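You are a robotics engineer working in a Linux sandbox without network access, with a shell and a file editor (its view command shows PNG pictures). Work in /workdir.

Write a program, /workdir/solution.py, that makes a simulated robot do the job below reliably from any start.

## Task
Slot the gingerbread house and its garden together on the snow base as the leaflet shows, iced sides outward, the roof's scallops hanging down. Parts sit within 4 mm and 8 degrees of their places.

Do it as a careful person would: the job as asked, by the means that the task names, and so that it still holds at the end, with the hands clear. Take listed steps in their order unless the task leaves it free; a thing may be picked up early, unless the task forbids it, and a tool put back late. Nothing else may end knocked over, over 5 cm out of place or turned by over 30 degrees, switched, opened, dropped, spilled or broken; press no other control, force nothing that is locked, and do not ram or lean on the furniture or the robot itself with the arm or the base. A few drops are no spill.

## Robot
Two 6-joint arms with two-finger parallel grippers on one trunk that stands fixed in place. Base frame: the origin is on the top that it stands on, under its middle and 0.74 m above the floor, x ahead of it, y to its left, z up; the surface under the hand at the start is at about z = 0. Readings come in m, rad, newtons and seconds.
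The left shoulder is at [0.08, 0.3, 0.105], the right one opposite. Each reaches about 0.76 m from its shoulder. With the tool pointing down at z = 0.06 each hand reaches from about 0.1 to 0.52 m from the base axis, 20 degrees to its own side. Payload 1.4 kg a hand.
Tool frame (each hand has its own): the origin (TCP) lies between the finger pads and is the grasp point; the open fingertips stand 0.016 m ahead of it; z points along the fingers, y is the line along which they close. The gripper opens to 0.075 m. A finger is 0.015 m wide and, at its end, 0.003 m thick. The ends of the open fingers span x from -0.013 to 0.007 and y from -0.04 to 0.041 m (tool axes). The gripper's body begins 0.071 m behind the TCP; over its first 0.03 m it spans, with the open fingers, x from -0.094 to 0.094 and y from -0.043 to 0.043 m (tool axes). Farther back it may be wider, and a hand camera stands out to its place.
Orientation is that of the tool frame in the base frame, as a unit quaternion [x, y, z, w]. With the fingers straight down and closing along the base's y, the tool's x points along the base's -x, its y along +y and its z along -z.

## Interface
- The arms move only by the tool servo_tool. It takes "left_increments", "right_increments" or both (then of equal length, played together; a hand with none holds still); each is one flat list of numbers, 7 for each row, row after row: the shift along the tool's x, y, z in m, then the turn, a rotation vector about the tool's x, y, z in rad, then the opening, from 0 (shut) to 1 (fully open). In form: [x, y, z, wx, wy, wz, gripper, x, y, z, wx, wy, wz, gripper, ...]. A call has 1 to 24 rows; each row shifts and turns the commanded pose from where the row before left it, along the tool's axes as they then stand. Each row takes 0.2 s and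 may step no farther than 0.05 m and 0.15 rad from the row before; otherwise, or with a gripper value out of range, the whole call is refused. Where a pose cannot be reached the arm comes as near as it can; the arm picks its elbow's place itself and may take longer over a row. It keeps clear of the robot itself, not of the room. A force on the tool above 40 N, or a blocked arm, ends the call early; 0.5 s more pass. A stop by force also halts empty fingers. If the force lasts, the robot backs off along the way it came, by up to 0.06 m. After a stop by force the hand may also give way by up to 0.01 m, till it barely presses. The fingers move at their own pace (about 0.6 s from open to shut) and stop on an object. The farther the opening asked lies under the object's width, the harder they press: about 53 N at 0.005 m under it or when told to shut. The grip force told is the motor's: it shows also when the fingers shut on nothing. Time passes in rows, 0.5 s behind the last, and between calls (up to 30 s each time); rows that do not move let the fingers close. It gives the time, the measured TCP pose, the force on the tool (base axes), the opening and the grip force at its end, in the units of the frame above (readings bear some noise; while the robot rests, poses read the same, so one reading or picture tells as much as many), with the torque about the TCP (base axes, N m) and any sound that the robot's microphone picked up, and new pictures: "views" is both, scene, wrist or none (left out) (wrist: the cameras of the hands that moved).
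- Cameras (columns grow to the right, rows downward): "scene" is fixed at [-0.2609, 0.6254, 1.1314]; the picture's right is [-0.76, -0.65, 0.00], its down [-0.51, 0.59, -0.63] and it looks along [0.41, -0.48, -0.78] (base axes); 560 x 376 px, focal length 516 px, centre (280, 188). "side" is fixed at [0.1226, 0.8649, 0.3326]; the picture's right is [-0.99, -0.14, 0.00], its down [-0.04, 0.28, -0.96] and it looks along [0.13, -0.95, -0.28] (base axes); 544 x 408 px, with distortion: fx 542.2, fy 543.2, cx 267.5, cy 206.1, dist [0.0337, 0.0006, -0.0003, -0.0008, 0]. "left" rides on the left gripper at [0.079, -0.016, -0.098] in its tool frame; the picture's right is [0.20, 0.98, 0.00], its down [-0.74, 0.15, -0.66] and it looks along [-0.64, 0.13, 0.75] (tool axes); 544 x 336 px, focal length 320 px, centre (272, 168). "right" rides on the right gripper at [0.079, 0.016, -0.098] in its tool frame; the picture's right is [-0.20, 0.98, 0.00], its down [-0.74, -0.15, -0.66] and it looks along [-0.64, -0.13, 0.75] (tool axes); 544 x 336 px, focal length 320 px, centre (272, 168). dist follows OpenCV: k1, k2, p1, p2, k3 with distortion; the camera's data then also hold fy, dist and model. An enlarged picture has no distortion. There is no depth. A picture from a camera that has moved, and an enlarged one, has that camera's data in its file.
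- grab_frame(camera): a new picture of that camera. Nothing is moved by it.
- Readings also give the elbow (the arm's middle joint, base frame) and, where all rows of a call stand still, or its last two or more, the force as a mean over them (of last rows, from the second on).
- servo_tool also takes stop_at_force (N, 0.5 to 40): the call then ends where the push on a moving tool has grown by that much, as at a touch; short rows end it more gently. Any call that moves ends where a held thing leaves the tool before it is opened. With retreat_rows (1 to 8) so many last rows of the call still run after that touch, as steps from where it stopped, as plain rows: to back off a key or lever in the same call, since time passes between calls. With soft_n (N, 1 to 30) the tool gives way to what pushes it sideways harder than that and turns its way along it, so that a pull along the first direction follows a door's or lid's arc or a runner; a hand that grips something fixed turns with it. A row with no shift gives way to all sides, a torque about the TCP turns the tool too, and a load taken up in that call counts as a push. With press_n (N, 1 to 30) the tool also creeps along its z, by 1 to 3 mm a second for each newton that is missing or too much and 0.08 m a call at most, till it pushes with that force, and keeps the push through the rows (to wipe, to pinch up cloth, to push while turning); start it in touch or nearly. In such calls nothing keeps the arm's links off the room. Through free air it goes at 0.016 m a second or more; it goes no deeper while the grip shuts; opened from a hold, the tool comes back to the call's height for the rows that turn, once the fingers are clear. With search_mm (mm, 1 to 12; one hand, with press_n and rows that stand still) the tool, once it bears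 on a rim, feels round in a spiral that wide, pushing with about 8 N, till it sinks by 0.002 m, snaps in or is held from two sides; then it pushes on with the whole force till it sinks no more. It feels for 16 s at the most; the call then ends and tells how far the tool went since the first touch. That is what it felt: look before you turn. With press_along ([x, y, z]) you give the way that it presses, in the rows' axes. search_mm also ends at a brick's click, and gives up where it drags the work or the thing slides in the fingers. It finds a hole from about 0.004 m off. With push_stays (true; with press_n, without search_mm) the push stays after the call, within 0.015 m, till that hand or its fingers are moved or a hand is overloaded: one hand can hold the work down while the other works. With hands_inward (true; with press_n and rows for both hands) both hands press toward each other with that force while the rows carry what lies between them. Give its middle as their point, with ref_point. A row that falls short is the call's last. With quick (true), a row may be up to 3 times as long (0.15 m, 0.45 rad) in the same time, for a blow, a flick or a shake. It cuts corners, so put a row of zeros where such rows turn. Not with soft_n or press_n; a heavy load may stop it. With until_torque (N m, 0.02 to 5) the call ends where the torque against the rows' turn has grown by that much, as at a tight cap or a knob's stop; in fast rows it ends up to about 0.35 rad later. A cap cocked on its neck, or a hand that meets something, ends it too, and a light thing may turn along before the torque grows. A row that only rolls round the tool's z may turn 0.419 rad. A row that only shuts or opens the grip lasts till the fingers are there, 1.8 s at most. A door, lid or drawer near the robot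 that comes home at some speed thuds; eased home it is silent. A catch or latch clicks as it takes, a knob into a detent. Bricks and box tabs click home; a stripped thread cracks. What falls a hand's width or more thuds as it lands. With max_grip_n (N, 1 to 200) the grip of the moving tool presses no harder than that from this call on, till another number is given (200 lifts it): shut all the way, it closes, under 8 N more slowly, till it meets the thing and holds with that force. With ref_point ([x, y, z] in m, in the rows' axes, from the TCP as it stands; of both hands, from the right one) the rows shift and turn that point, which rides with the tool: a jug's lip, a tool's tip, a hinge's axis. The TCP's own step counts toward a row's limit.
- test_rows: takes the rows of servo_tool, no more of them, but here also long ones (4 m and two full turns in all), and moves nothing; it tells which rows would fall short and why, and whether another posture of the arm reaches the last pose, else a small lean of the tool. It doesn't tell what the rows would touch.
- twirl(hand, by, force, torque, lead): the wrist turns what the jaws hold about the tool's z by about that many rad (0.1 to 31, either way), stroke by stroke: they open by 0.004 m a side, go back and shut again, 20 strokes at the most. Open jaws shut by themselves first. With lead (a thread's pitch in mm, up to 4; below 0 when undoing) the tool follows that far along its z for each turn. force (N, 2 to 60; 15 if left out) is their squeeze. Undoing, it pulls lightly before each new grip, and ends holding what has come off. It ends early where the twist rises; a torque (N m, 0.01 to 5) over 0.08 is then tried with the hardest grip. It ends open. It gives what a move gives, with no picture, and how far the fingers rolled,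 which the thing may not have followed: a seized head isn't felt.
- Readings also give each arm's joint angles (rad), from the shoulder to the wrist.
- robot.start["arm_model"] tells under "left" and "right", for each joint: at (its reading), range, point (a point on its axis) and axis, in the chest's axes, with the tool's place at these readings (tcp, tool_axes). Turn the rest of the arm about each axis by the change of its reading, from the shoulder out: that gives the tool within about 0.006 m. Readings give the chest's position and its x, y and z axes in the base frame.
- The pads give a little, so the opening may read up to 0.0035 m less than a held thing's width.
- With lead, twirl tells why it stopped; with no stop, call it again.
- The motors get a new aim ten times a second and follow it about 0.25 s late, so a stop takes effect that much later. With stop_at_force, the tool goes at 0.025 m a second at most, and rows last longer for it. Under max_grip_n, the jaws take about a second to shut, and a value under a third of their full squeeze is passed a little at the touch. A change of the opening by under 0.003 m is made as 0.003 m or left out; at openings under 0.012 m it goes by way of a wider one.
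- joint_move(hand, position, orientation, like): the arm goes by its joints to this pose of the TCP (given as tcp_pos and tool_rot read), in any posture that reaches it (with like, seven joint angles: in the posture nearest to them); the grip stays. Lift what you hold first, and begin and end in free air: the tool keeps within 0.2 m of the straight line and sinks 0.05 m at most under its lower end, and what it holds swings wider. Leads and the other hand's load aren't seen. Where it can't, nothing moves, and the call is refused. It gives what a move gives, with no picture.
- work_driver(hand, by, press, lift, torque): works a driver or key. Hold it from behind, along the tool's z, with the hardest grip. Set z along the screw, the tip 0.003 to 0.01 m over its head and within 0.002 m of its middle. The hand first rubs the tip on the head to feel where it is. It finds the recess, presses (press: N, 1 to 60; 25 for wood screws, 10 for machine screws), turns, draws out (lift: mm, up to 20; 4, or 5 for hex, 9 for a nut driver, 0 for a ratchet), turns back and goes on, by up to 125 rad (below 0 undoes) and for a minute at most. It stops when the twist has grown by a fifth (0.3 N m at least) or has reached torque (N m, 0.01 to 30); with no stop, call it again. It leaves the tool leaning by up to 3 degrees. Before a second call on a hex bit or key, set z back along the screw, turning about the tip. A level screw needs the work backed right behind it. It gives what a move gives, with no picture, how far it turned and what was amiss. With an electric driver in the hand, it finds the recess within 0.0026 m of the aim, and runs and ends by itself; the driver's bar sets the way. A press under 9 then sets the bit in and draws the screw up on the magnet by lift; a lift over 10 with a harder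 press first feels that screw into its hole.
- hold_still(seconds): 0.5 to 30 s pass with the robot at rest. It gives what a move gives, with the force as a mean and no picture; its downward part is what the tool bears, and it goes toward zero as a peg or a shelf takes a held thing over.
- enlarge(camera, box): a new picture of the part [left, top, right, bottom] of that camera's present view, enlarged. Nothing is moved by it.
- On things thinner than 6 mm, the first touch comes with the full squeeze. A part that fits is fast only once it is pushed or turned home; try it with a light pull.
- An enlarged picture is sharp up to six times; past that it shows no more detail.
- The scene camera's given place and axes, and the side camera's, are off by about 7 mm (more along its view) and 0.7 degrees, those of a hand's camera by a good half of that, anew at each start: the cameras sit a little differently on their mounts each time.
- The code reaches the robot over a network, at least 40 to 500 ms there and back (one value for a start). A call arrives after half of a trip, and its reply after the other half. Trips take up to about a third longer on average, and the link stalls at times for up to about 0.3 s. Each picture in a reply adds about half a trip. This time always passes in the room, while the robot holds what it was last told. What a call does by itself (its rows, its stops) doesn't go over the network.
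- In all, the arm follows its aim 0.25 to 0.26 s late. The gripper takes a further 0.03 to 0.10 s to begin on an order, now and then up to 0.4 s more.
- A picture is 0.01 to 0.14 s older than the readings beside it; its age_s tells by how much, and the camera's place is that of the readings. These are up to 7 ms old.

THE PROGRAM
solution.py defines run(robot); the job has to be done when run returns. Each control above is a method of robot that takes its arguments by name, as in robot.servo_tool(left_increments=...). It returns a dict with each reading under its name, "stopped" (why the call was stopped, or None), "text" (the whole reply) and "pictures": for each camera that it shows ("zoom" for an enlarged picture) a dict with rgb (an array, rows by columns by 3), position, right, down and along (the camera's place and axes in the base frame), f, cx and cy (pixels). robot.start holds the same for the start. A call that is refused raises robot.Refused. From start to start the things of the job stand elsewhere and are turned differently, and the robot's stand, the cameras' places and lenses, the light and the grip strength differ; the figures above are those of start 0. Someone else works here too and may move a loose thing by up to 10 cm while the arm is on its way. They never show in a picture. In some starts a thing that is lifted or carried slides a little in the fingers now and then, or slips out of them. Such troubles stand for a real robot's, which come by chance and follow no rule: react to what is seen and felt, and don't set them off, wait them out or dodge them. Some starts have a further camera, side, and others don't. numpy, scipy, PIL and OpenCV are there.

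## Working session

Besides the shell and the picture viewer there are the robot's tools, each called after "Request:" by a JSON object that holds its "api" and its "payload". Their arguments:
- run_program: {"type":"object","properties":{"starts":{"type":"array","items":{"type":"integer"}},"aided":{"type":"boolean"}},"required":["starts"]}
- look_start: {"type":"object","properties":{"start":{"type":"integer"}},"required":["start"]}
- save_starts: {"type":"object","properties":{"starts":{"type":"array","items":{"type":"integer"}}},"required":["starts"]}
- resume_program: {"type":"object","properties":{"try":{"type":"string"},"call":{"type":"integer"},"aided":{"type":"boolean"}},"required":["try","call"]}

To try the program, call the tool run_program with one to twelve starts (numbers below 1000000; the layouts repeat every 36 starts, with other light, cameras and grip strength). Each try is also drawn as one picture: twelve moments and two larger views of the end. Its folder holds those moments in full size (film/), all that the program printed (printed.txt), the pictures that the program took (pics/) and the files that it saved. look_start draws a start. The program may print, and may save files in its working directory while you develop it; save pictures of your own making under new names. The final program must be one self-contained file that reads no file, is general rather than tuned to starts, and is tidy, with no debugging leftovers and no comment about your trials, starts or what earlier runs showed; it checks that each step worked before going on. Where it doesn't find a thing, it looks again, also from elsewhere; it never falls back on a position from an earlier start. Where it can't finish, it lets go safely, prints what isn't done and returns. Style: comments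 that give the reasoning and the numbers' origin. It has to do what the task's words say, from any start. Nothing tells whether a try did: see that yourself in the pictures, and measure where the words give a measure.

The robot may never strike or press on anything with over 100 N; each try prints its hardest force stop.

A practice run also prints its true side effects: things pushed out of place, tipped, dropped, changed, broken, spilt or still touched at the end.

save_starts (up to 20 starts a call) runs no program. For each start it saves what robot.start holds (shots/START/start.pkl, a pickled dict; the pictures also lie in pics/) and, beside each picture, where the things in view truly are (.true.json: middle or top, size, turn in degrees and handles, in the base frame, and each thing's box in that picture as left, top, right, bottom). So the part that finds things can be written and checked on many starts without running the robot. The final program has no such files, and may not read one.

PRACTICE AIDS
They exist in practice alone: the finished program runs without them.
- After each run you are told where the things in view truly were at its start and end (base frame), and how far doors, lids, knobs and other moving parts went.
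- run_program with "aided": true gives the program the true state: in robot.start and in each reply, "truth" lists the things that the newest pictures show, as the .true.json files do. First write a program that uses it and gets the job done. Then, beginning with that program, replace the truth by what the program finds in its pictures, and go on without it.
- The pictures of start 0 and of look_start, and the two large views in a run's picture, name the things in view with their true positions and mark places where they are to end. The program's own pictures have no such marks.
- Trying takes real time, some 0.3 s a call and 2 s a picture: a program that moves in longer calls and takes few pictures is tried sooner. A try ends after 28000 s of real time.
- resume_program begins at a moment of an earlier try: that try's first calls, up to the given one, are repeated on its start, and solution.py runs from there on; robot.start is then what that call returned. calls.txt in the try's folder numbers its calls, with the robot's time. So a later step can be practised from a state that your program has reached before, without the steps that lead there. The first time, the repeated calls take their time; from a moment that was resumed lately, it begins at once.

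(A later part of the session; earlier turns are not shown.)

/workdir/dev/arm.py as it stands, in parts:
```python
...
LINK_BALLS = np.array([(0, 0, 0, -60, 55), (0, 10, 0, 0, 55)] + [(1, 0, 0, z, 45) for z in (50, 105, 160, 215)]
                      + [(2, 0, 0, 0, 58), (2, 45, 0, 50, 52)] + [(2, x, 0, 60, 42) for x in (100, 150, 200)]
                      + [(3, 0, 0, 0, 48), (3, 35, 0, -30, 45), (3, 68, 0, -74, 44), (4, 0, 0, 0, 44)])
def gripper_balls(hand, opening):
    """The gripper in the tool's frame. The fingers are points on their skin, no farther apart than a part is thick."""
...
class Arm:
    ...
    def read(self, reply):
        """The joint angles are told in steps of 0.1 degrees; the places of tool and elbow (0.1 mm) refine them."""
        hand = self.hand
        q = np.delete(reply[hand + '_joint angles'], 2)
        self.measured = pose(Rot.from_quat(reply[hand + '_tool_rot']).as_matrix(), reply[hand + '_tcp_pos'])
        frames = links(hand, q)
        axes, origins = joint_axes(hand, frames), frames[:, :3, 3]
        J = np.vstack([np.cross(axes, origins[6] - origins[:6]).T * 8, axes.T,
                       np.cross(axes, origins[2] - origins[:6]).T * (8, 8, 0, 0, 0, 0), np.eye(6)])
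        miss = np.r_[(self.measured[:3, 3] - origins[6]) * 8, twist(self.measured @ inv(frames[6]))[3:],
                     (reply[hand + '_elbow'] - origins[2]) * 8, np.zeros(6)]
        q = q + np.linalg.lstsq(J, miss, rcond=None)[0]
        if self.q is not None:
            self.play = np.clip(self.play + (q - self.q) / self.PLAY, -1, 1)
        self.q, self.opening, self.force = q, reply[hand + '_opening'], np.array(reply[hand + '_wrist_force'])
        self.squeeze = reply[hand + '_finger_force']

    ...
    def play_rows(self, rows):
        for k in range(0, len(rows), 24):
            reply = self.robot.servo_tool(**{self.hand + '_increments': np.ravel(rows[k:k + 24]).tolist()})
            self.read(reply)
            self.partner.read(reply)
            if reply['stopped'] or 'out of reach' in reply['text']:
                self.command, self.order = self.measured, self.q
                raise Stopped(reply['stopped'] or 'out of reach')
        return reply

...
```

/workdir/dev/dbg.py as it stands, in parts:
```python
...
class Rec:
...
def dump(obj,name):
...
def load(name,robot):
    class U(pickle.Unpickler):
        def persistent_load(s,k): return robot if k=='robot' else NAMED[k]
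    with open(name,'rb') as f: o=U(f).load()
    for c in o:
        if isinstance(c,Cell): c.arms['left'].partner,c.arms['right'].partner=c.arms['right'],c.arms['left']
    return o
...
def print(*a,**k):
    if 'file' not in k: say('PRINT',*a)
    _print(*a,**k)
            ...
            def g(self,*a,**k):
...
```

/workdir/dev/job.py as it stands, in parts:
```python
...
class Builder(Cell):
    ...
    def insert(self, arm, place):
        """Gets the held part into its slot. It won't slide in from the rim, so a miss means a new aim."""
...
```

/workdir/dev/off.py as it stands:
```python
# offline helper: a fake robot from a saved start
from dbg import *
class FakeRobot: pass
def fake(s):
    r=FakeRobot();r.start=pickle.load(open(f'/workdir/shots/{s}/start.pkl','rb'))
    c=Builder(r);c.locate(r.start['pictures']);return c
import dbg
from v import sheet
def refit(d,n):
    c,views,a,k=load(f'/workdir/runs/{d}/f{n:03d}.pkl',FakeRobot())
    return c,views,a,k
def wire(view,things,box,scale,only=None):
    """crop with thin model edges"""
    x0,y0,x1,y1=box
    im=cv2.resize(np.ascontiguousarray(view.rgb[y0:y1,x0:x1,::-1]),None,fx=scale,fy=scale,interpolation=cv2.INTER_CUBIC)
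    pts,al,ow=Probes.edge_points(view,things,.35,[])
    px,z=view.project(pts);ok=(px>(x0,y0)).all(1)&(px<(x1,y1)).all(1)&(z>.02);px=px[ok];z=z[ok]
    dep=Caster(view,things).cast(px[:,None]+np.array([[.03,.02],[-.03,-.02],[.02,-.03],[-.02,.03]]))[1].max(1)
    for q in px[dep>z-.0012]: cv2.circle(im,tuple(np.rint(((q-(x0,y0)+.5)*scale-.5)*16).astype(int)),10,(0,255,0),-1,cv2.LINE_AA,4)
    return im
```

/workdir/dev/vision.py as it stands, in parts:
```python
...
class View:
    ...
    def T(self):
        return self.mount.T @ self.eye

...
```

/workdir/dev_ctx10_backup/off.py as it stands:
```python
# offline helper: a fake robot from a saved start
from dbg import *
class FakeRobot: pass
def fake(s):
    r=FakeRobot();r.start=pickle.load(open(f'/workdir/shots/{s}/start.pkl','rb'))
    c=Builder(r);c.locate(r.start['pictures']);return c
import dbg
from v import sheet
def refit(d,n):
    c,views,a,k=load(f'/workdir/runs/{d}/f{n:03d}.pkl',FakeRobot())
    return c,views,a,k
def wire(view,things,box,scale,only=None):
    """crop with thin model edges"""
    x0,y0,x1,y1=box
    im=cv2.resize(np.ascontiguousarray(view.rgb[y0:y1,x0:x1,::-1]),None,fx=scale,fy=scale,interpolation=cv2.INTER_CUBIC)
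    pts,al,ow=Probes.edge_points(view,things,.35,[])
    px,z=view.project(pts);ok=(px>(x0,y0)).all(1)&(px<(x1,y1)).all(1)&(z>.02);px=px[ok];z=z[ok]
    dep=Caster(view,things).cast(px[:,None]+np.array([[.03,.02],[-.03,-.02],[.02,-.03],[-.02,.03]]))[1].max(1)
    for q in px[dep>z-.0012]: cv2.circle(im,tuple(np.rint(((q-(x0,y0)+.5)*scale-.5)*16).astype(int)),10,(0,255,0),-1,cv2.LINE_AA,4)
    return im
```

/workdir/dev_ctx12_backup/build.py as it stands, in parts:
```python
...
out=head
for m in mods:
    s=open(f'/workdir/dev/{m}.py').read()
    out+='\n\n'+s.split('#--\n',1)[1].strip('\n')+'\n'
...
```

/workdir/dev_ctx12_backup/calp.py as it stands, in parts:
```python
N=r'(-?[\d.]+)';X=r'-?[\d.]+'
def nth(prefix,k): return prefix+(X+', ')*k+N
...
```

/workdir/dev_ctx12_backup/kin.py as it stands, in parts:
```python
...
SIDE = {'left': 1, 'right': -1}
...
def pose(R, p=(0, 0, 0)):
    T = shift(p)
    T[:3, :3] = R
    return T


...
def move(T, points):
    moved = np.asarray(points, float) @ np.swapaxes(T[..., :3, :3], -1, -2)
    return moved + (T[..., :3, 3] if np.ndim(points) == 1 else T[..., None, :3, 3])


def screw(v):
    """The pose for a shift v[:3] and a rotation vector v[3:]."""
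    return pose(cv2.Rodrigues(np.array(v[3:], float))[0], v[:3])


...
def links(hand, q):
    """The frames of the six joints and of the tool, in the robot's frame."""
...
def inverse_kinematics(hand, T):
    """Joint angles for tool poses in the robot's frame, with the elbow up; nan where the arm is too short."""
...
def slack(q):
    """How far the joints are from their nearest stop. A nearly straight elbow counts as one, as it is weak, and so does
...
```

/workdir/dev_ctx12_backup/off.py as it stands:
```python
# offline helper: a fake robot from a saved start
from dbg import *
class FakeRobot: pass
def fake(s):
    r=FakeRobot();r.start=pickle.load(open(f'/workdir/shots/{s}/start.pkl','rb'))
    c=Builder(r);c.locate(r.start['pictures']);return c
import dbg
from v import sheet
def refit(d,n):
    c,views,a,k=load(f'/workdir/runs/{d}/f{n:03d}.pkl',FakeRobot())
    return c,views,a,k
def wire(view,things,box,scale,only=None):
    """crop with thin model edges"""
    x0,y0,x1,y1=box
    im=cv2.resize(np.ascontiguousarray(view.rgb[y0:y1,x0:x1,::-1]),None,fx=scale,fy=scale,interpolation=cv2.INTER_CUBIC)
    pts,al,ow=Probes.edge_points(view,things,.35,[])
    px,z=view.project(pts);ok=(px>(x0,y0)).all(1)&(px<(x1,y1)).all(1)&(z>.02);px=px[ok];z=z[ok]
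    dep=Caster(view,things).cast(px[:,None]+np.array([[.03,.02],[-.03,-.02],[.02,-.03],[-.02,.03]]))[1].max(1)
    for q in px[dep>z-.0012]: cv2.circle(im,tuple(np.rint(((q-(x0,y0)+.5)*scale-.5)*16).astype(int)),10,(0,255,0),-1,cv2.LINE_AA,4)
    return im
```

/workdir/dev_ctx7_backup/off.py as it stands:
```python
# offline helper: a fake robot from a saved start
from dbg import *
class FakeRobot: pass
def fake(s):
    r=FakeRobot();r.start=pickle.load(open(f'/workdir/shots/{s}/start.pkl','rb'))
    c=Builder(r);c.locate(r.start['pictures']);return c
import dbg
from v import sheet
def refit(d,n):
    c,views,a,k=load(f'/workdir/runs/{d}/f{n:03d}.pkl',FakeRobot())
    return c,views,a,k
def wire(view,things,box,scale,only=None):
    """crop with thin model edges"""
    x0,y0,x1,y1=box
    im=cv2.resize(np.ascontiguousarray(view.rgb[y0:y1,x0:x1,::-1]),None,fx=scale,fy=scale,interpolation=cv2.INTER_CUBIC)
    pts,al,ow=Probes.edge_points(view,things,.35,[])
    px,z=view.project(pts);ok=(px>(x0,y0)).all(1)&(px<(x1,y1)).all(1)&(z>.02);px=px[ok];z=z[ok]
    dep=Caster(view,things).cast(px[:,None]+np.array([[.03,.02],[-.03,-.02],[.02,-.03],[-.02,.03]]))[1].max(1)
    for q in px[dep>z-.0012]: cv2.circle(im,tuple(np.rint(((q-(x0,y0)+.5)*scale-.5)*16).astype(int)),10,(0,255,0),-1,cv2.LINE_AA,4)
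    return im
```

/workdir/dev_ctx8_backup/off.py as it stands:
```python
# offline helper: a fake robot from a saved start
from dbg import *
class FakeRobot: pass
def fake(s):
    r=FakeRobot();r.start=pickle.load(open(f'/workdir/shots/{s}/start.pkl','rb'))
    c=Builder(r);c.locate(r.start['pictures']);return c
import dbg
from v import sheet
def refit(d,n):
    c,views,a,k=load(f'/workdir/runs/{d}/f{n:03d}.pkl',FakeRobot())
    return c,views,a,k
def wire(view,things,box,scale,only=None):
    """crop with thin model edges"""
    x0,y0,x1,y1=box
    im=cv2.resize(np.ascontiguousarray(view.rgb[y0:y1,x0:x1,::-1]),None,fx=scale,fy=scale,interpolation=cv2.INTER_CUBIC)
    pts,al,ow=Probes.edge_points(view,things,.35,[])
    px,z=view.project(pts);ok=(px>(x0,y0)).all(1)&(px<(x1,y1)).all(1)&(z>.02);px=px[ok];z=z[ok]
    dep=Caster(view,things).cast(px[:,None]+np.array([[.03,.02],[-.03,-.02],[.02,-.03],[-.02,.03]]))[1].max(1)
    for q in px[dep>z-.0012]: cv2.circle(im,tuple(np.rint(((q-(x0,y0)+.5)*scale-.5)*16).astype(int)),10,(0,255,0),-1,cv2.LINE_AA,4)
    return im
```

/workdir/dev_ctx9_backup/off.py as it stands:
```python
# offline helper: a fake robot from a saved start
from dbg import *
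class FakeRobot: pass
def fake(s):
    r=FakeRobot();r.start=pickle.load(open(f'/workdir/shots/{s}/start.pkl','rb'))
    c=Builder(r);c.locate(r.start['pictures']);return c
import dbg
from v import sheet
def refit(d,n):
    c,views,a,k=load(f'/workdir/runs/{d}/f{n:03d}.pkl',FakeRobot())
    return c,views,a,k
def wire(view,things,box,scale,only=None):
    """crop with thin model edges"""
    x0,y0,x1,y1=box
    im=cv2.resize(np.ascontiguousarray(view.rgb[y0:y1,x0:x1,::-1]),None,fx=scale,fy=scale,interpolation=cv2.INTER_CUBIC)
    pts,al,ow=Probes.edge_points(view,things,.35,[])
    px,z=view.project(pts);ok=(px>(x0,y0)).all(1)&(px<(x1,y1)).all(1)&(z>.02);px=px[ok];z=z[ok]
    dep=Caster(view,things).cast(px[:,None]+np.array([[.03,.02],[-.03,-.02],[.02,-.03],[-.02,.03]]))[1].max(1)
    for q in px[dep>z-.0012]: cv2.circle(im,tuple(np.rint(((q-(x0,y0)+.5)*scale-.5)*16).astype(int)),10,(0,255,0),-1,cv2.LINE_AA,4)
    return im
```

```bash
cd /workdir; cat > /tmp/q3.py <<'E'
import sys,warnings,glob; sys.path.insert(0,'/workdir/dev'); warnings.simplefilter('ignore')
from off import *
np.set_printoptions(precision=0)
Q=[];tag=[]
for d in sorted(glob.glob('/workdir/runs/05[1-48]_start*')):
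    try: L=pickle.load(open(d+'/calls.pkl','rb'))
    except: continue
    for n,name,k,r in L:
        if name=='servo_tool': Q.append([np.delete(r[h+'_joint angles'],2) for h in SIDE]);tag.append((d[14:],n))
Q=np.array(Q);print(len(Q));pickle.dump((Q,tag),open('/tmp/Q.pkl','wb'))
def pts(h,q):
    F=links(h,q);T=F[:,6]
    return dict(elbow=F[:,2,:3,3],wrist=F[:,3,:3,3],w2=F[:,4,:3,3],flange=move(T,(-.044,0,-.12)),palm=move(T,(-.044,0,-.07)),tcp=T[:,:3,3],cam=move(T,(.089,-.018*SIDE[h],-.107)))
A,B=pts('left',Q[:,0]),pts('right',Q[:,1])
idx=[tag.index(t) for t in (('058_start3',701),('058_start3',732),('058_start3',753),('058_start3',824),('058_start3',855),('058_start3',890),('058_start3',929))]
bad=np.array([t[0]=='058_start3' and t[1]>=700 for t in tag])
for a in A:
    for b in B:
        d=np.linalg.norm(A[a]-B[b],axis=1)*1e3
        if d[idx].min()<np.percentile(d[~bad],1.0): print(a,b,d[idx],'others',np.percentile(d[~bad],[0,.1,.3,1,3]))
E
python3 /tmp/q3.py
```

```text
13720
tcp tcp [241. 244. 244.  68.  71.  71.  66.] others [64. 74. 76. 84. 97.]
cam cam [385. 390. 388. 125. 128. 125. 120.] others [157. 166. 171. 182. 217.]
```

```bash
cd /workdir; cat > /tmp/q4.py <<'E'
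import sys,warnings,glob; sys.path.insert(0,'/workdir/dev'); warnings.simplefilter('ignore')
from off import *
np.set_printoptions(precision=0)
Q,tag=pickle.load(open('/tmp/Q.pkl','rb'))
def balls(h,q,op):
    F=links(h,q);g=gripper_balls(h,op);fr=F[LINK_BALLS[:,0]]
    return np.vstack([(fr[:,:3,:3]@LINK_BALLS[:,1:4,None])[...,0]/1000+fr[:,:3,3],move(F[6],g[:,:3])]),np.r_[LINK_BALLS[:,4]/1000,g[:,3]]
res={}
for d in sorted(glob.glob('/workdir/runs/05[1-48]_start*')):
    try: L=pickle.load(open(d+'/calls.pkl','rb'))
    except: continue
    for n,name,k,r in L:
        if name!='servo_tool' or len(list(k.values())[0])!=42: continue
        h=list(k)[0].split('_')[0]
        (P,R),(O,S)=[balls(x,np.delete(r[x+'_joint angles'],2),r[x+'_opening']) for x in SIDE]
        D=cdist(P,O)-R[:,None]-S;i,j=np.unravel_index(D.argmin(),D.shape)
        res[d[14:],n]=(D.min()*1e3,i,j,r[h+'_wrist_force'][2])
rows=sorted(res.items(),key=lambda x:x[1][0])
print(len(rows),np.percentile([v[0] for k,v in rows],[0,5,10,25,50]))
seen=set()
for k,v in rows:
    key=(k[0],k[1]//60)
    if v[0]<62 and key not in seen: seen.add(key);print(k,'%.0f %d %d %.1f'%v,end='; ')
E
python3 /tmp/q4.py; python3 - <<'E'
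import pickle
L=pickle.load(open('/workdir/runs/058_start3/calls.pkl','rb'))
for n,name,k,r in L:
    if n in(732,): print(r['text'])
E
```

```text
880 [-6. 28. 34. 46. 64.]
('054_start6', 1168) -6 13 1 1.7; ('054_start6', 676) -4 13 1 1.6; ('054_start6', 622) 6 157 26 0.8; ('051_start4', 802) 9 15 13 0.6; ('051_start16', 787) 13 162 13 0.8; ('051_start0', 332) 14 15 17 0.9; ('054_start0', 277) 15 15 17 2.4; ('051_start16', 900) 17 15 157 0.5; ('054_start0', 1212) 17 17 10 -0.7; ('051_start0', 274) 19 34 141 0.7; ('051_start0', 732) 20 158 14 -1.7; ('054_start6', 104) 21 21 114 0.3; ('051_start1', 534) 22 18 78 0.8; ('054_start6', 739) 23 189 13 1.2; ('051_start5', 857) 23 189 13 0.3; ('054_start6', 170) 23 26 15 2.7; ('054_start7', 534) 23 15 13 1.4; ('054_start0', 1169) 24 158 11 -0.1; ('051_start4', 157) 24 13 13 0.0; ('051_start4', 710) 25 18 158 -0.8; ('054_start6', 1240) 25 20 38 2.2; ('051_start4', 373) 25 26 157 -0.5; ('051_start1', 754) 25 37 154 -1.3; ('051_start0', 521) 26 18 78 1.5; ('051_start4', 657) 26 38 21 0.6; ('054_start0', 410) 26 50 13 -2.2; ('051_start0', 379) 26 3 26 -0.7; ('054_start6', 513) 27 13 13 -2.9; ('054_start2', 229) 27 158 17 2.6; ('051_start1', 998) 27 190 13 0.5; ('058_start12', 570) 27 18 34 0.6; ('051_start1', 1103) 27 114 17 0.0; ('054_start0', 96) 28 21 66 -0.2; ('051_start1', 348) 29 134 17 1.6; ('051_start1', 1048) 29 37 15 -0.1; ('051_start1', 390) 29 3 26 -0.7; ('054_start6', 278) 29 26 157 -0.1; ('054_start6', 902) 30 114 17 2.8; ('051_start0', 428) 30 15 23 1.1; ('051_start5', 153) 30 13 15 1.3; ('054_start1', 381) 30 158 17 1.6; ('051_start1', 867) 30 157 13 2.4; ('051_start2', 594) 30 157 15 -0.2; ('054_start6', 342) 30 66 133 1.1; ('054_start1', 639) 30 13 7 3.1; ('051_start0', 633) 31 16 14 -2.9; ('054_start1', 878) 31 158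 13 0.6; ('054_start1', 904) 31 26 13 -0.7; ('054_start6', 585) 31 17 26 -2.2; ('051_start16', 717) 32 13 1 1.6; ('054_start0', 1030) 32 157 20 0.7; ('051_start5', 509) 33 21 158 0.0; ('051_start2', 210) 33 158 17 0.4; ('054_start1', 577) 34 21 114 0.9; ('051_start2', 534) 34 157 17 2.2; ('058_start11', 698) 34 52 25 2.9; ('051_start5', 375) 34 1 26 0.4; ('058_start12', 702) 35 33 21 -1.0; ('054_start6', 1025) 35 15 12 -0.2; ('051_start0', 77) 35 18 78 -1.9; ('054_start1', 831) 35 157 13 -0.4; ('051_start1', 818) 35 157 13 0.7; ('054_start16', 813) 35 158 13 -0.1; ('058_start11', 390) 35 1 49 0.3; ('054_start1', 1146) 36 15 14 0.5; ('051_start2', 701) 36 15 13 -0.2; ('054_start1', 779) 36 37 21 -0.2; ('054_start0', 340) 36 165 23 1.8; ('051_start1', 96) 36 14 158 0.1; ('051_start2', 827) 36 17 17 -0.7; ('054_start0', 978) 36 137 23 -0.4; ('058_start10', 282) 37 26 158 0.9; ('051_start4', 489) 37 21 158 2.0; ('051_start1', 146) 37 13 158 0.1; ('051_start1', 213) 38 16 17 0.6; ('058_start12', 1010) 38 114 17 -0.3; ('054_start1', 1102) 38 13 7 -1.3; ('054_start1', 430) 38 26 157 0.3; ('058_start13', 737) 38 162 13 1.2; ('058_start8', 512) 38 114 26 0.5; ('051_start0', 158) 38 13 178 -2.6; ('058_start3', 925) 38 35 36 -0.6; ('058_start12', 952) 39 15 13 0.4; ('051_start0', 209) 39 26 7 -0.1; ('051_start1', 1201) 39 15 75 0.4; ('054_start0', 527) 39 13 158 -0.4; ('054_start1', 692) 39 52 17 2.4; ('054_start1', 208) 39 66 65 0.5; ('054_start0', 727) 39 37 154 0.2; ('058_start10', 683) 39 38 1 5.3; ('058_start12', 1126) 39 158 12 -0.5; ('058_start11', 1038) 39 78 17 -0.2; ('054_start16', 650) 39 15 113 1.4; ('058_start12', 92) 39 13 174 0.8; ('058_start3', 960) 39 35 36 -0.2; ('054_start16', 699) 39 15 158 1.5; ('058_start3', 855) 39 37 36 0.2; ('054_start6', 841) 40 158 13 0.6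; ('054_start1', 531) 40 38 33 1.8; ('058_start13', 260) 40 26 158 1.3; ('051_start4', 989) 40 158 14 2.3; ('051_start2', 289) 41 138 17 1.4; ('051_start5', 250) 41 26 17 1.6; ('058_start10', 1129) 41 158 13 0.5; ('051_start2', 155) 41 13 15 0.0; ('058_start11', 980) 41 78 17 0.7; ('058_start11', 101) 41 26 158 -0.3; ('054_start16', 308) 42 78 53 1.4; ('054_start6', 222) 42 26 13 0.7; ('051_start5', 661) 42 14 158 -1.8; ('051_start1', 1142) 42 15 14 0.1; ('058_start12', 145) 42 13 162 0.4; ('058_start10', 1340) 42 13 17 0.4; ('054_start6', 411) 42 26 13 -3.0; ('058_start11', 1088) 43 134 17 1.4; ('051_start4', 943) 43 158 14 1.1; ('054_start0', 679) 43 38 1 3.5; ('054_start16', 99) 43 21 114 0.4; ('051_start16', 110) 43 21 158 0.3; ('054_start16', 296) 43 34 65 0.3; ('058_start10', 384) 43 185 37 1.4; ('051_start16', 319) 43 62 33 2.4; ('051_start1', 587) 44 13 9 3.5; ('051_start4', 97) 44 21 94 -0.2; ('058_start12', 616) 44 34 110 -0.6; ('054_start2', 169) 44 13 38 -1.4; ('051_start2', 436) 44 11 13 3.7; ('058_start10', 1041) 45 132 26 -1.5; ('058_start10', 145) 45 13 190 0.9; ('058_start11', 876) 45 190 13 1.7; ('058_start10', 1175) 45 134 13 1.6; ('051_start2', 647) 46 157 20 1.1; ('051_start4', 560) 46 133 26 0.4; ('054_start16', 137) 46 26 15 0.4; ('058_start12', 849) 46 61 13 0.5; ('054_start7', 344) 46 158 17 1.3; ('058_start12', 752) 46 186 2 4.4; ('058_start11', 594) 46 13 7 0.6; ('058_start8', 160) 46 13 158 0.0; ('054_start16', 236) 46 49 33 1.4; ('054_start2', 81) 47 157 23 1.8; ('054_start7', 238) 47 49 33 1.9; ('058_start3', 380) 47 34 145 1.3; ('054_start6', 800) 47 33 21 0.3; ('058_start13', 394) 47 23 33 -1.1; ('051_start16', 492) 47 21 78 0.6; ('054_start7', 581) 47 15 13 0.2; ('054_start7', 392) 47 26 157 0.9; ('058_start11', 806) 48 36 93 1.4; ('054_start7',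 242) 48 61 33 3.3; ('051_start16', 249) 48 37 33 0.9; ('051_start1', 704) 48 13 8 2.5; ('058_start13', 99) 49 13 158 -0.5; ('058_start3', 154) 49 14 158 -0.1; ('058_start8', 457) 49 26 17 -1.1; ('051_start5', 1069) 49 134 17 1.2; ('051_start16', 996) 49 15 12 0.5; ('058_start13', 317) 49 158 17 0.0; ('054_start7', 676) 49 158 17 1.9; ('054_start2', 257) 49 158 17 3.4; ('054_start0', 151) 50 26 16 -0.1; ('058_start10', 479) 50 6 13 0.5; ('058_start3', 103) 50 21 34 -0.4; ('054_start16', 965) 50 15 12 0.2; ('058_start10', 994) 50 158 13 -1.2; ('058_start11', 648) 50 38 1 3.5; ('054_start1', 93) 50 21 114 0.5; ('058_start8', 76) 50 21 134 1.8; ('058_start3', 673) 51 38 1 -3.1; ('051_start0', 1031) 51 3 13 4.8; ('058_start3', 732) 51 158 13 0.0; ('051_start0', 996) 51 3 13 4.4; ('058_start3', 788) 52 158 13 -1.1; ('058_start11', 927) 52 37 13 0.7; ('054_start0', 633) 52 15 13 0.4; ('054_start16', 463) 52 21 66 -1.6; ('054_start16', 564) 52 15 13 1.3; ('051_start0', 949) 52 3 13 3.1; ('058_start13', 946) 53 15 11 -0.7; ('058_start10', 892) 53 185 38 -3.2; ('058_start13', 885) 53 78 23 0.0; ('051_start4', 844) 53 158 14 1.4; ('058_start12', 362) 53 170 17 -2.2; ('058_start10', 102) 53 21 114 -0.9; ('058_start11', 204) 53 134 26 0.2; ('054_start7', 723) 53 15 14 1.3; ('051_start4', 467) 53 38 33 1.9; ('058_start13', 459) 53 34 26 1.7; ('058_start8', 856) 54 37 13 0.8; ('054_start0', 436) 54 158 23 1.0; ('058_start11', 267) 54 134 17 1.5; ('051_start2', 743) 54 15 13 0.4; ('054_start1', 1027) 54 15 17 -0.5; ('058_start3', 619) 54 18 34 0.4; ('058_start8', 559) 55 90 33 1.0; ('051_start5', 238) 55 26 17 -1.0; ('051_start5', 322) 55 134 17 2.1; ('051_start5', 656) 55 7 13 -0.2; ('054_start16', 866) 55 15 15 -1.2; ('058_start13', 515) 56 38 33 1.1; ('058_start11', 1142) 56 15 14 1.4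; ('058_start10', 351) 56 54 17 1.4; ('054_start0', 583) 57 17 26 -2.4; ('058_start3', 348) 57 34 69 3.8; ('054_start16', 520) 57 133 23 -2.2; ('058_start11', 333) 57 174 17 0.6; ('058_start10', 581) 57 38 33 2.4; ('054_start1', 306) 57 26 170 1.9; ('051_start16', 1044) 57 16 14 -0.1; ('051_start2', 76) 57 26 13 -3.5; ('051_start5', 463) 58 186 157 0.8; ('058_start8', 396) 58 34 121 -0.6; ('054_start1', 976) 58 15 17 -0.4; ('054_start16', 766) 58 113 13 0.4; ('058_start12', 219) 58 78 26 0.5; ('058_start10', 626) 58 13 170 -0.4; ('054_start16', 916) 58 157 17 1.2; ('054_start1', 265) 58 26 206 2.6; ('058_start10', 727) 58 38 2 3.8; ('058_start12', 800) 58 13 158 1.0; ('054_start7', 631) 58 114 17 1.0; ('058_start12', 353) 58 78 77 2.3; ('058_start10', 535) 59 13 94 0.7; ('051_start16', 867) 59 13 157 -2.7; ('058_start11', 729) 59 111 17 -1.6; ('058_start13', 836) 59 158 14 1.1; ('051_start2', 391) 59 50 33 0.6; ('058_start8', 702) 60 37 21 -0.2; ('054_start7', 436) 60 114 26 0.9; ('058_start13', 143) 60 21 78 -0.7; ('058_start11', 147) 60 21 54 0.3; ('051_start2', 313) 60 146 17 -2.3; ('051_start5', 1120) 61 158 13 1.2; ('054_start0', 873) 61 3 13 1.6; ('058_start8', 730) 61 53 23 1.7; ('058_start3', 566) 61 50 33 1.2; ('051_start4', 321) 61 158 17 0.9; ('058_start10', 942) 62 65 20 -2.3; ('058_start10', 1281) 62 13 8 0.5; ('054_start7', 144) 62 13 190 0.3; ('058_start8', 1042) 62 16 14 1.2; ('058_start12', 527) 62 50 33 -0.3; ('058_start12', 298) 62 82 17 0.9; ('058_start10', 798) 62 15 11 3.0; ('058_start10', 1388) 62 94 17 1.8; ('051_start16', 444) 62 21 17 1.2; t: 1186.7
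left_tcp_pos: [0.3441, 0.3114, 0.2642]
left_tool_rot: [0.585, 0.708, -0.05, 0.393]
left_wrist_force: [-0.5, -0.3, -0.7]
left_wrist_torque: [-0.03, 0.01, -0.01]
left_opening: 0.0746
left_finger_force: 0.1
left_joint angles: [-0.312, -0.246, 0.0, 1.597, 1.368, 0.853, -1.534]
left_elbow: [0.018, 0.2861, 0.3611]
right_tcp_pos: [0.4027, 0.0846, 0.1973]
right_tool_rot: [0.905, -0.127, 0.406, 0.014]
right_wrist_force: [0.6, -1.2, 0.0]
right_wrist_torque: [0.02, -0.02, -0.05]
right_opening: 0.0164
right_finger_force: 3.1
right_joint angles: [1.136, 0.691, 0.0, 0.965, 1.204, 2.37, -1.847]
right_elbow: [0.1392, -0.1291, 0.3081]
right joints allow a turn about the tool's z of: [0.698, -0.175]
chest position: [-0.0001, 0.0001, 0.1049]
chest axes: [[1.0, 0.0, 0.0], [0.0, 1.0, 0.0], [0.0, 0.0, 1.0]]
head pan, tilt: [0.124, 0.927]
```

View /workdir/runs/058_start3/film.png

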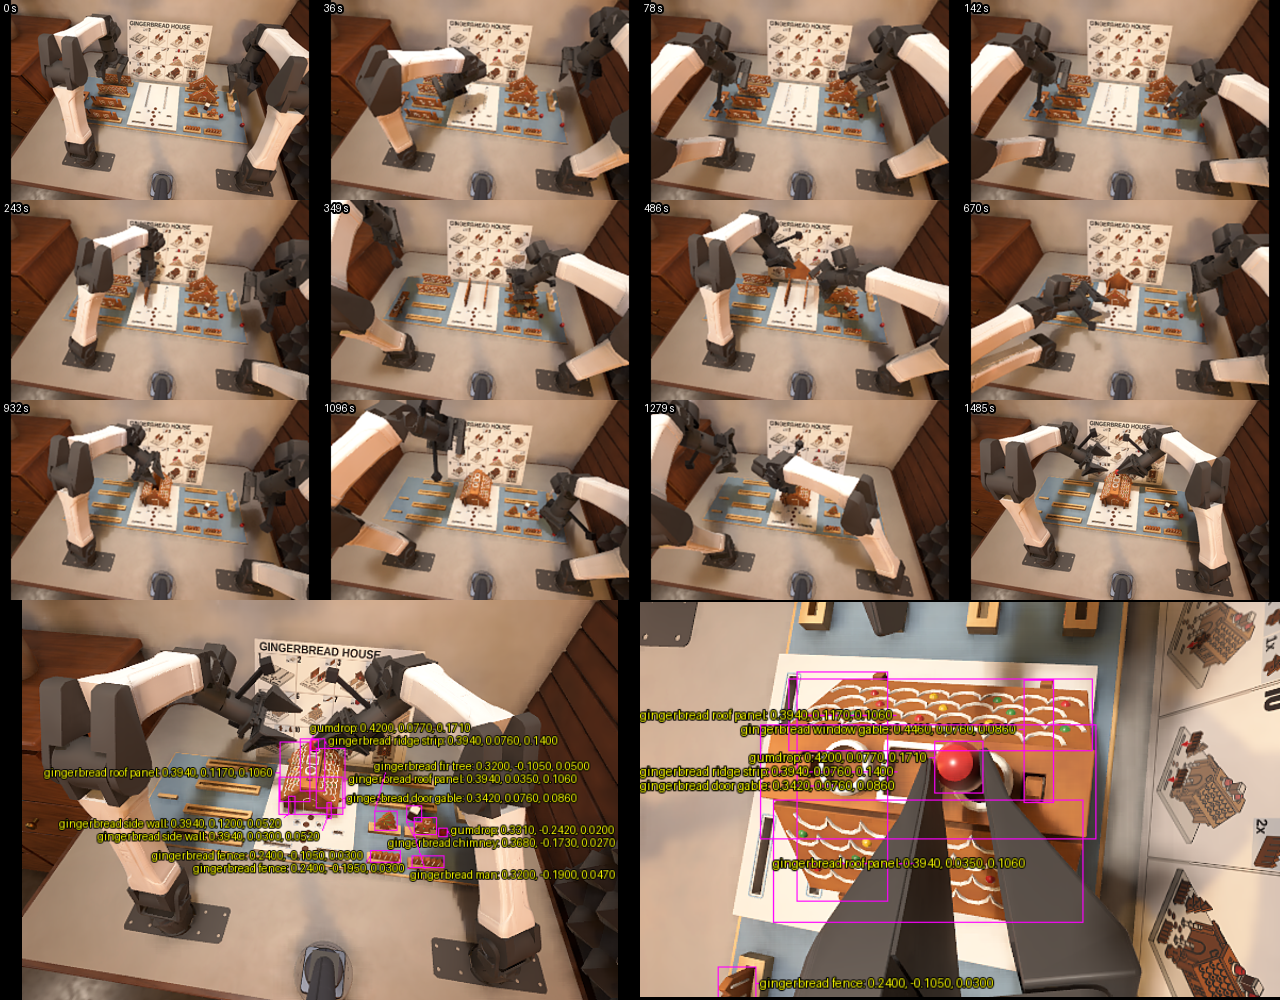

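```bash
cd /workdir; cat > /tmp/q5.py <<'E'
import sys,warnings,glob; sys.path.insert(0,'/workdir/dev'); warnings.simplefilter('ignore')
from off import *
def series(d):
    L=pickle.load(open(f'/workdir/runs/{d}/calls.pkl','rb'));cmd={};out=[]
    for n,name,k,r in L:
        if name!='servo_tool': continue
        h=list(k)[0].split('_')[0];M=pose(Rot.from_quat(r[h+'_tool_rot']).as_matrix(),r[h+'_tcp_pos'])
        o='left' if h=='right' else 'right'
        if not cmd:
            st=pickle.load(open(f'/workdir/shots/{d.split("start")[1]}/start.pkl','rb'))
            cmd={x:pose(Rot.from_quat(st[x+'_tool_rot']).as_matrix(),st[x+'_tcp_pos']) for x in SIDE}
        rows=np.reshape(list(k.values())[0],(-1,7))
        for row in rows: cmd[h]=cmd[h]@screw(row[:6])
        qc=inverse_kinematics(h,cmd[h]);q=inverse_kinematics(h,M)
        out.append((n,h,len(rows),q,qc,np.array(r[h+'_wrist_force']),r['text']))
        if r['stopped'] or 'out of reach' in r['text']: cmd[h]=M
    return out
if __name__=='__main__':
    np.set_printoptions(precision=2)
    for n,h,m,q,qc,F,t in series(sys.argv[1]):
        if h==sys.argv[4] and int(sys.argv[2])<=n<=int(sys.argv[3]): print(n,m,q,np.rint((qc-q)*1e3).astype(int),F)
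E
python3 /tmp/q5.py 058_start3 691 714 right; python3 /tmp/q5.py 058_start3 731 740 right;  python3 /tmp/q5.py 058_start3 813 828 right
```

```text
691 2 [ 1.1  -0.22  2.73  0.83  2.27 -1.18] [ -3  53   2 -17  19  -4] [-0.1 -0.2 -0.3]
692 4 [ 1.1  -0.32  2.7   0.92  2.28 -1.18] [ -5  40 -15  12   9  -9] [-0.4  0.5 -1.8]
693 24 [ 1.11  0.03  1.92  1.08  2.29 -1.46] [  5  61 -18  12  10 -22] [-0.3 -2.4 -2. ]
694 24 [ 1.12  0.63  0.88  1.29  2.3  -1.85] [  6  69 -18   8  20 -13] [-2.4 -6.6 -3.7]
695 4 [ 1.12  0.7   0.84  1.31  2.3  -1.85] [  6  75 -26  14  21  -9] [-2.3 -7.5 -3.9]
701 8 [ 1.14  0.71  0.94  1.22  2.37 -1.85] [  7  37  40 -41  29 -11] [0.  3.4 2. ]
702 1 [ 1.14  0.71  0.96  1.21  2.37 -1.84] [  1  36  23 -27  26   7] [0.2 2.8 0.8]
703 1 [ 1.14  0.71  0.97  1.2   2.37 -1.85] [  1  42  -1 -21  26 -15] [-2.3 -4.6 -2.2]
704 1 [ 1.14  0.71  0.96  1.21  2.37 -1.84] [  1  42   4 -26  28 -19] [-1.  -3.3 -2.2]
705 1 [ 1.13  0.7   0.96  1.2   2.37 -1.85] [ 1 12  0  0 -1  1] [ 0.6  2.2 -0.3]
709 5 [ 1.14  0.69  0.96  1.21  2.37 -1.85] [ 0 21  2 -1 12  1] [1.6 5.1 0.8]
710 5 [ 1.14  0.69  0.96  1.21  2.37 -1.85] [ 1 22 -1 -1 11  0] [-0.3  0.9 -1.2]
711 5 [ 1.14  0.69  0.96  1.21  2.37 -1.85] [ 0 21  3 -2  8  0] [ 1.7  1.3 -1.7]
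712 5 [ 1.13  0.69  0.96  1.21  2.38 -1.84] [ 1 22  2 -2  3 -2] [ 0.3  3.4 -0.1]
713 5 [ 1.14  0.69  0.96  1.21  2.38 -1.84] [ 0 21  3 -3  3 -2] [1.3 3.8 0.8]
714 5 [ 1.14  0.69  0.95  1.21  2.37 -1.84] [-1 19  9 -5  7 -2] [1.3 3.9 1.1]
731 5 [ 1.14  0.68  0.96  1.21  2.37 -1.85] [ 0 28  3 -1  5 -1] [ 0.   0.  -0.9]
732 6 [ 1.14  0.69  0.96  1.21  2.37 -1.85] [ 0 71  3 -2  8 -1] [ 0.6 -1.2  0. ]
736 3 [ 1.14  0.69  0.97  1.2   2.37 -1.85] [  5  55  13 -17  22 -10] [1.2 1.8 1.8]
737 1 [ 1.14  0.69  0.97  1.2   2.37 -1.85] [  1  53  -1 -18  22   0] [-1.  -4.8 -3. ]
738 1 [ 1.14  0.69  0.97  1.2   2.37 -1.85] [  0  56   2 -20  26   0] [-0.7 -4.6 -1.5]
739 1 [ 1.14  0.69  0.97  1.2   2.38 -1.85] [  0  57  19 -20  23  -1] [-0.4  0.6  2.3]
740 1 [ 1.14  0.68  0.97  1.2   2.38 -1.85] [ 2 13 -1 -1 -3 -1] [1.  5.7 1.2]
813 2 [ 1.13  0.69  0.93  1.23  2.38 -1.85] [ -4  57 -16  14  20   8] [-1.4 -4.8 -1.7]
815 24 [ 0.9   0.48  1.    1.18  1.79 -0.56] [  0  16   6 -16  -3  35] [2.5 3.  2.5]
816 24 [0.57 0.34 1.08 1.11 0.96 1.32] [ 16   9  14 -20   9  42] [3.9 1.8 1.7]
817 18 [0.48 0.61 1.14 1.06 0.7  1.91] [  9  57 -26   7  28   1] [-5.4 -2.7 -1.4]
824 5 [0.5  0.61 1.1  1.09 0.73 1.9 ] [ 16  67 -36  25  53 -15] [-6.7 -2.2 -3. ]
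825 1 [0.5  0.62 1.09 1.09 0.73 1.9 ] [ 16  62 -28  19  50 -12] [-5.4 -2.7 -1.3]
826 1 [0.5  0.62 1.08 1.1  0.73 1.89] [ 16  58 -17  11  48   2] [-7.3 -2.7 -2.4]
827 1 [0.5  0.63 1.07 1.1  0.73 1.89] [ 14  53  -6 -23  48  -9] [-6.7 -3.3 -3. ]
828 1 [0.5  0.63 1.07 1.1  0.73 1.89] [ 7  0  7 -4 11  0] [3.7 1.2 0.7]
```

```bash
cd /workdir; python3 /tmp/q5.py 058_start3 664 690 right
```

```text
664 5 [ 0.19 -0.2   2.33  0.94  1.55 -0.62] [ 2  1 -2  2  0  0] [0.2 0.7 0. ]
668 6 [ 0.19 -0.16  2.33  0.94  1.55 -0.62] [ 3 26 -3  3  0  0] [-3.4 -0.1  3.2]
672 3 [ 0.19 -0.15  2.33  0.94  1.55 -0.62] [ 0 -8  2  0  0  0] [ 1.2  0.1 -0.4]
673 6 [ 0.19 -0.18  2.26  1.03  1.56 -0.62] [  4 -14 -21  17  11   5] [ 0.2  0.1 -3.1]
676 3 [ 0.19 -0.18  2.25  1.04  1.56 -0.62] [-1  0 -1  1  0  0] [-1.1 -0.4 -0.7]
677 24 [ 0.8  -0.4   2.5   1.01  1.95 -0.85] [ 10  14  11 -14  28 -17] [-0.1  0.6  0.5]
678 18 [ 1.23 -0.23  2.67  0.99  2.24 -1.03] [ 3 60  7 -9 22 -7] [0.6 0.  1.3]
680 1 [ 1.22 -0.23  2.67  0.99  2.24 -1.03] [-13  60 -21  13  20 -11] [-0.3 -3.4 -1.4]
681 1 [ 1.22 -0.22  2.65  0.99  2.24 -1.03] [ -9  51  -9 -16  21   3] [-0.5 -3.5 -0.3]
682 1 [ 1.22 -0.22  2.66  0.99  2.24 -1.02] [-10  50  20 -19  24   6] [-0.5  1.6  0.5]
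683 7 [ 1.12 -0.23  2.74  0.84  2.27 -1.15] [-16  63  10 -27  26 -25] [-2.7 -0.3  2. ]
685 1 [ 1.1  -0.23  2.73  0.83  2.28 -1.19] [ -8  60 -16 -15   9  -7] [-2.8  0.1 -1.9]
686 1 [ 1.1  -0.23  2.73  0.83  2.27 -1.18] [ -5  60  -1   1 -11   9] [ 0.4 -2.8  0. ]
687 1 [ 1.1  -0.22  2.73  0.83  2.27 -1.17] [ -9  54   1  -1  17 -18] [-0.9 -1.5  0.5]
688 1 [ 1.1  -0.22  2.73  0.83  2.27 -1.18] [ -9  55   1 -15  17 -12] [-0.6 -0.2  0.2]
689 1 [ 1.1  -0.22  2.74  0.83  2.27 -1.18] [-12  58  -2  -2  19  -1] [-0.9  0.2  0.1]
690 1 [ 1.1  -0.22  2.73  0.83  2.27 -1.18] [ -3  55   1 -16  19  -1] [-0.6 -1.9  1.6]
```

```bash
cd /workdir; cat > /tmp/q6.py <<'E'
import sys; sys.path.insert(0,'/tmp')
from q5 import *
import re,collections
S=series('058_start3')
for n,h,m,q,qc,F,t in S:
    if n in(676,677,678): print(n,m,[l[:200] for l in t.splitlines() if not l.startswith(('left_','right_','chest','head'))])
L=pickle.load(open('/workdir/runs/058_start3/calls.pkl','rb'))
np.set_printoptions(precision=3)
# commanded joints row by row
qc=[s for s in S if s[0]==676][0][4];T=links('right',qc)[6]
for n,name,k,r in L:
    if n in(677,678):
        for i,row in enumerate(np.reshape(list(k.values())[0],(-1,7))):
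            T=T@screw(row[:6])
            if i%4==3: q=inverse_kinematics('right',T);print(n,i,q,T[:3,3],'%.2f'%slack(q))
C=collections.Counter()
for d in glob.glob('/workdir/runs/05[48]_start*'):
    for n,name,k,r in pickle.load(open(d+'/calls.pkl','rb')):
        for l in r['text'].splitlines():
            if not l.startswith(('left_','right_','chest','head','t:')): C[re.sub(r'-?[\d.]+','#',l)[:110]]+=1
print(C.most_common(14))
E
python3 /tmp/q6.py
```

```text
676 3 ['t: 1100.3', "right joints allow a turn about the tool's z of: [2.967, -1.396]"]
677 24 ['t: 1105.9', "right joints allow a turn about the tool's z of: [0.524, -0.873]"]
678 18 ['t: 1110.2', "right joints allow a turn about the tool's z of: [0.698, 0.0]"]
677 3 [ 0.197 -0.315  2.239  1.052  1.568 -0.607] [ 0.254 -0.286  0.085] 0.48
677 7 [ 0.197 -0.482  2.239  1.052  1.568 -0.607] [ 0.255 -0.286  0.114] 0.48
677 11 [ 0.228 -0.466  2.284  1.021  1.589 -0.641] [ 0.253 -0.285  0.1  ] 0.52
677 15 [ 0.36  -0.447  2.335  1.015  1.677 -0.693] [ 0.245 -0.279  0.086] 0.52
677 19 [ 0.567 -0.418  2.417  1.006  1.815 -0.774] [ 0.233 -0.273  0.069] 0.53
677 23 [ 0.805 -0.384  2.51   0.996  1.974 -0.868] [ 0.224 -0.268  0.057] 0.54
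678 3 [ 1.025 -0.353  2.596  0.986  2.121 -0.954] [ 0.22  -0.262  0.053] 0.46
678 7 [ 1.178 -0.331  2.656  0.979  2.223 -1.014] [ 0.219 -0.256  0.053] 0.40
678 11 [ 1.233 -0.323  2.677  0.977  2.26  -1.036] [ 0.219 -0.254  0.054] 0.38
678 15 [ 1.234 -0.211  2.678  0.977  2.26  -1.035] [ 0.217 -0.26   0.046] 0.38
[("right joints allow a turn about the tool's z of: [#, #]", 5350), ("left joints allow a turn about the tool's z of: [#, #]", 3535), ('taken', 3459), ('# times; it has an f, cx and cy of its own', 1139), ("left hand out of reach, approached as far as the arm can: row # (row #: the arm would meet the robot's body; s", 10), ('left hand out of reach, approached as far as the arm can: row # (row #: the arm would meet the other arm; shor', 6), ('heard: crash', 2), ('stopped in row # (right hand): the held thing left the tool; the commanded pose is now the measured one', 1)]
```

```bash
cd /workdir; ls; ls dev; wc -l dev/*.py; ls runs | tail -20; ls /tmp/*.py | head -80
```

```text
dev
dev_ctx10_backup
dev_ctx12_backup
dev_ctx7_backup
dev_ctx8_backup
dev_ctx9_backup
log.txt
pics
runs
shots
solution.py
start0
arm.py
build.py
cal.py
calp.py
cell.py
dbg.py
job.py
kin.py
lg.sh
log.txt
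model.py
off.py
old
plan.py
sh.py
shape.py
t.py
tc.py
v.py
vision.py
x.py
x_full.py
x_grip056.py
   281 dev/arm.py
    16 dev/build.py
    41 dev/cal.py
     9 dev/calp.py
   314 dev/cell.py
   157 dev/dbg.py
   493 dev/job.py
   115 dev/kin.py
   138 dev/model.py
    20 dev/off.py
   157 dev/plan.py
     8 dev/sh.py
   205 dev/shape.py
    12 dev/t.py
    16 dev/tc.py
    49 dev/v.py
   399 dev/vision.py
     4 dev/x.py
     4 dev/x_full.py
    24 dev/x_grip056.py
  2462 total
051_start5
052_start1
052_start5
054_start0
054_start1
054_start16
054_start2
054_start6
054_start7
055_start5
056_start0
056_start1
057_start1
057_start6
058_start10
058_start11
058_start12
058_start13
058_start3
058_start8
/tmp/an.py
/tmp/c1.py
/tmp/c2.py
/tmp/c3.py
/tmp/e1.py
/tmp/e2.py
/tmp/e3.py
/tmp/e4.py
/tmp/e5.py
/tmp/e6.py
/tmp/e7.py
/tmp/ed.py
/tmp/f1.py
/tmp/f2.py
/tmp/f3.py
/tmp/f4.py
/tmp/g1.py
/tmp/mc.py
/tmp/mg.py
/tmp/p7.py
/tmp/p8.py
/tmp/p9.py
/tmp/pin.py
/tmp/pin2.py
/tmp/pin3.py
/tmp/pin4.py
/tmp/pl.py
/tmp/plan_old.py
/tmp/q1.py
/tmp/q2.py
/tmp/q3.py
/tmp/q4.py
/tmp/q5.py
/tmp/q6.py
/tmp/r1.py
/tmp/s2.py
/tmp/s3.py
/tmp/s4.py
/tmp/sh.py
/tmp/smoke.py
/tmp/t.py
/tmp/t1.py
/tmp/t10.py
/tmp/t11.py
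/tmp/t2.py
/tmp/t20.py
/tmp/t3.py
/tmp/t4.py
/tmp/t5.py
/tmp/t6.py
/tmp/t7.py
/tmp/t8.py
/tmp/t9.py
```

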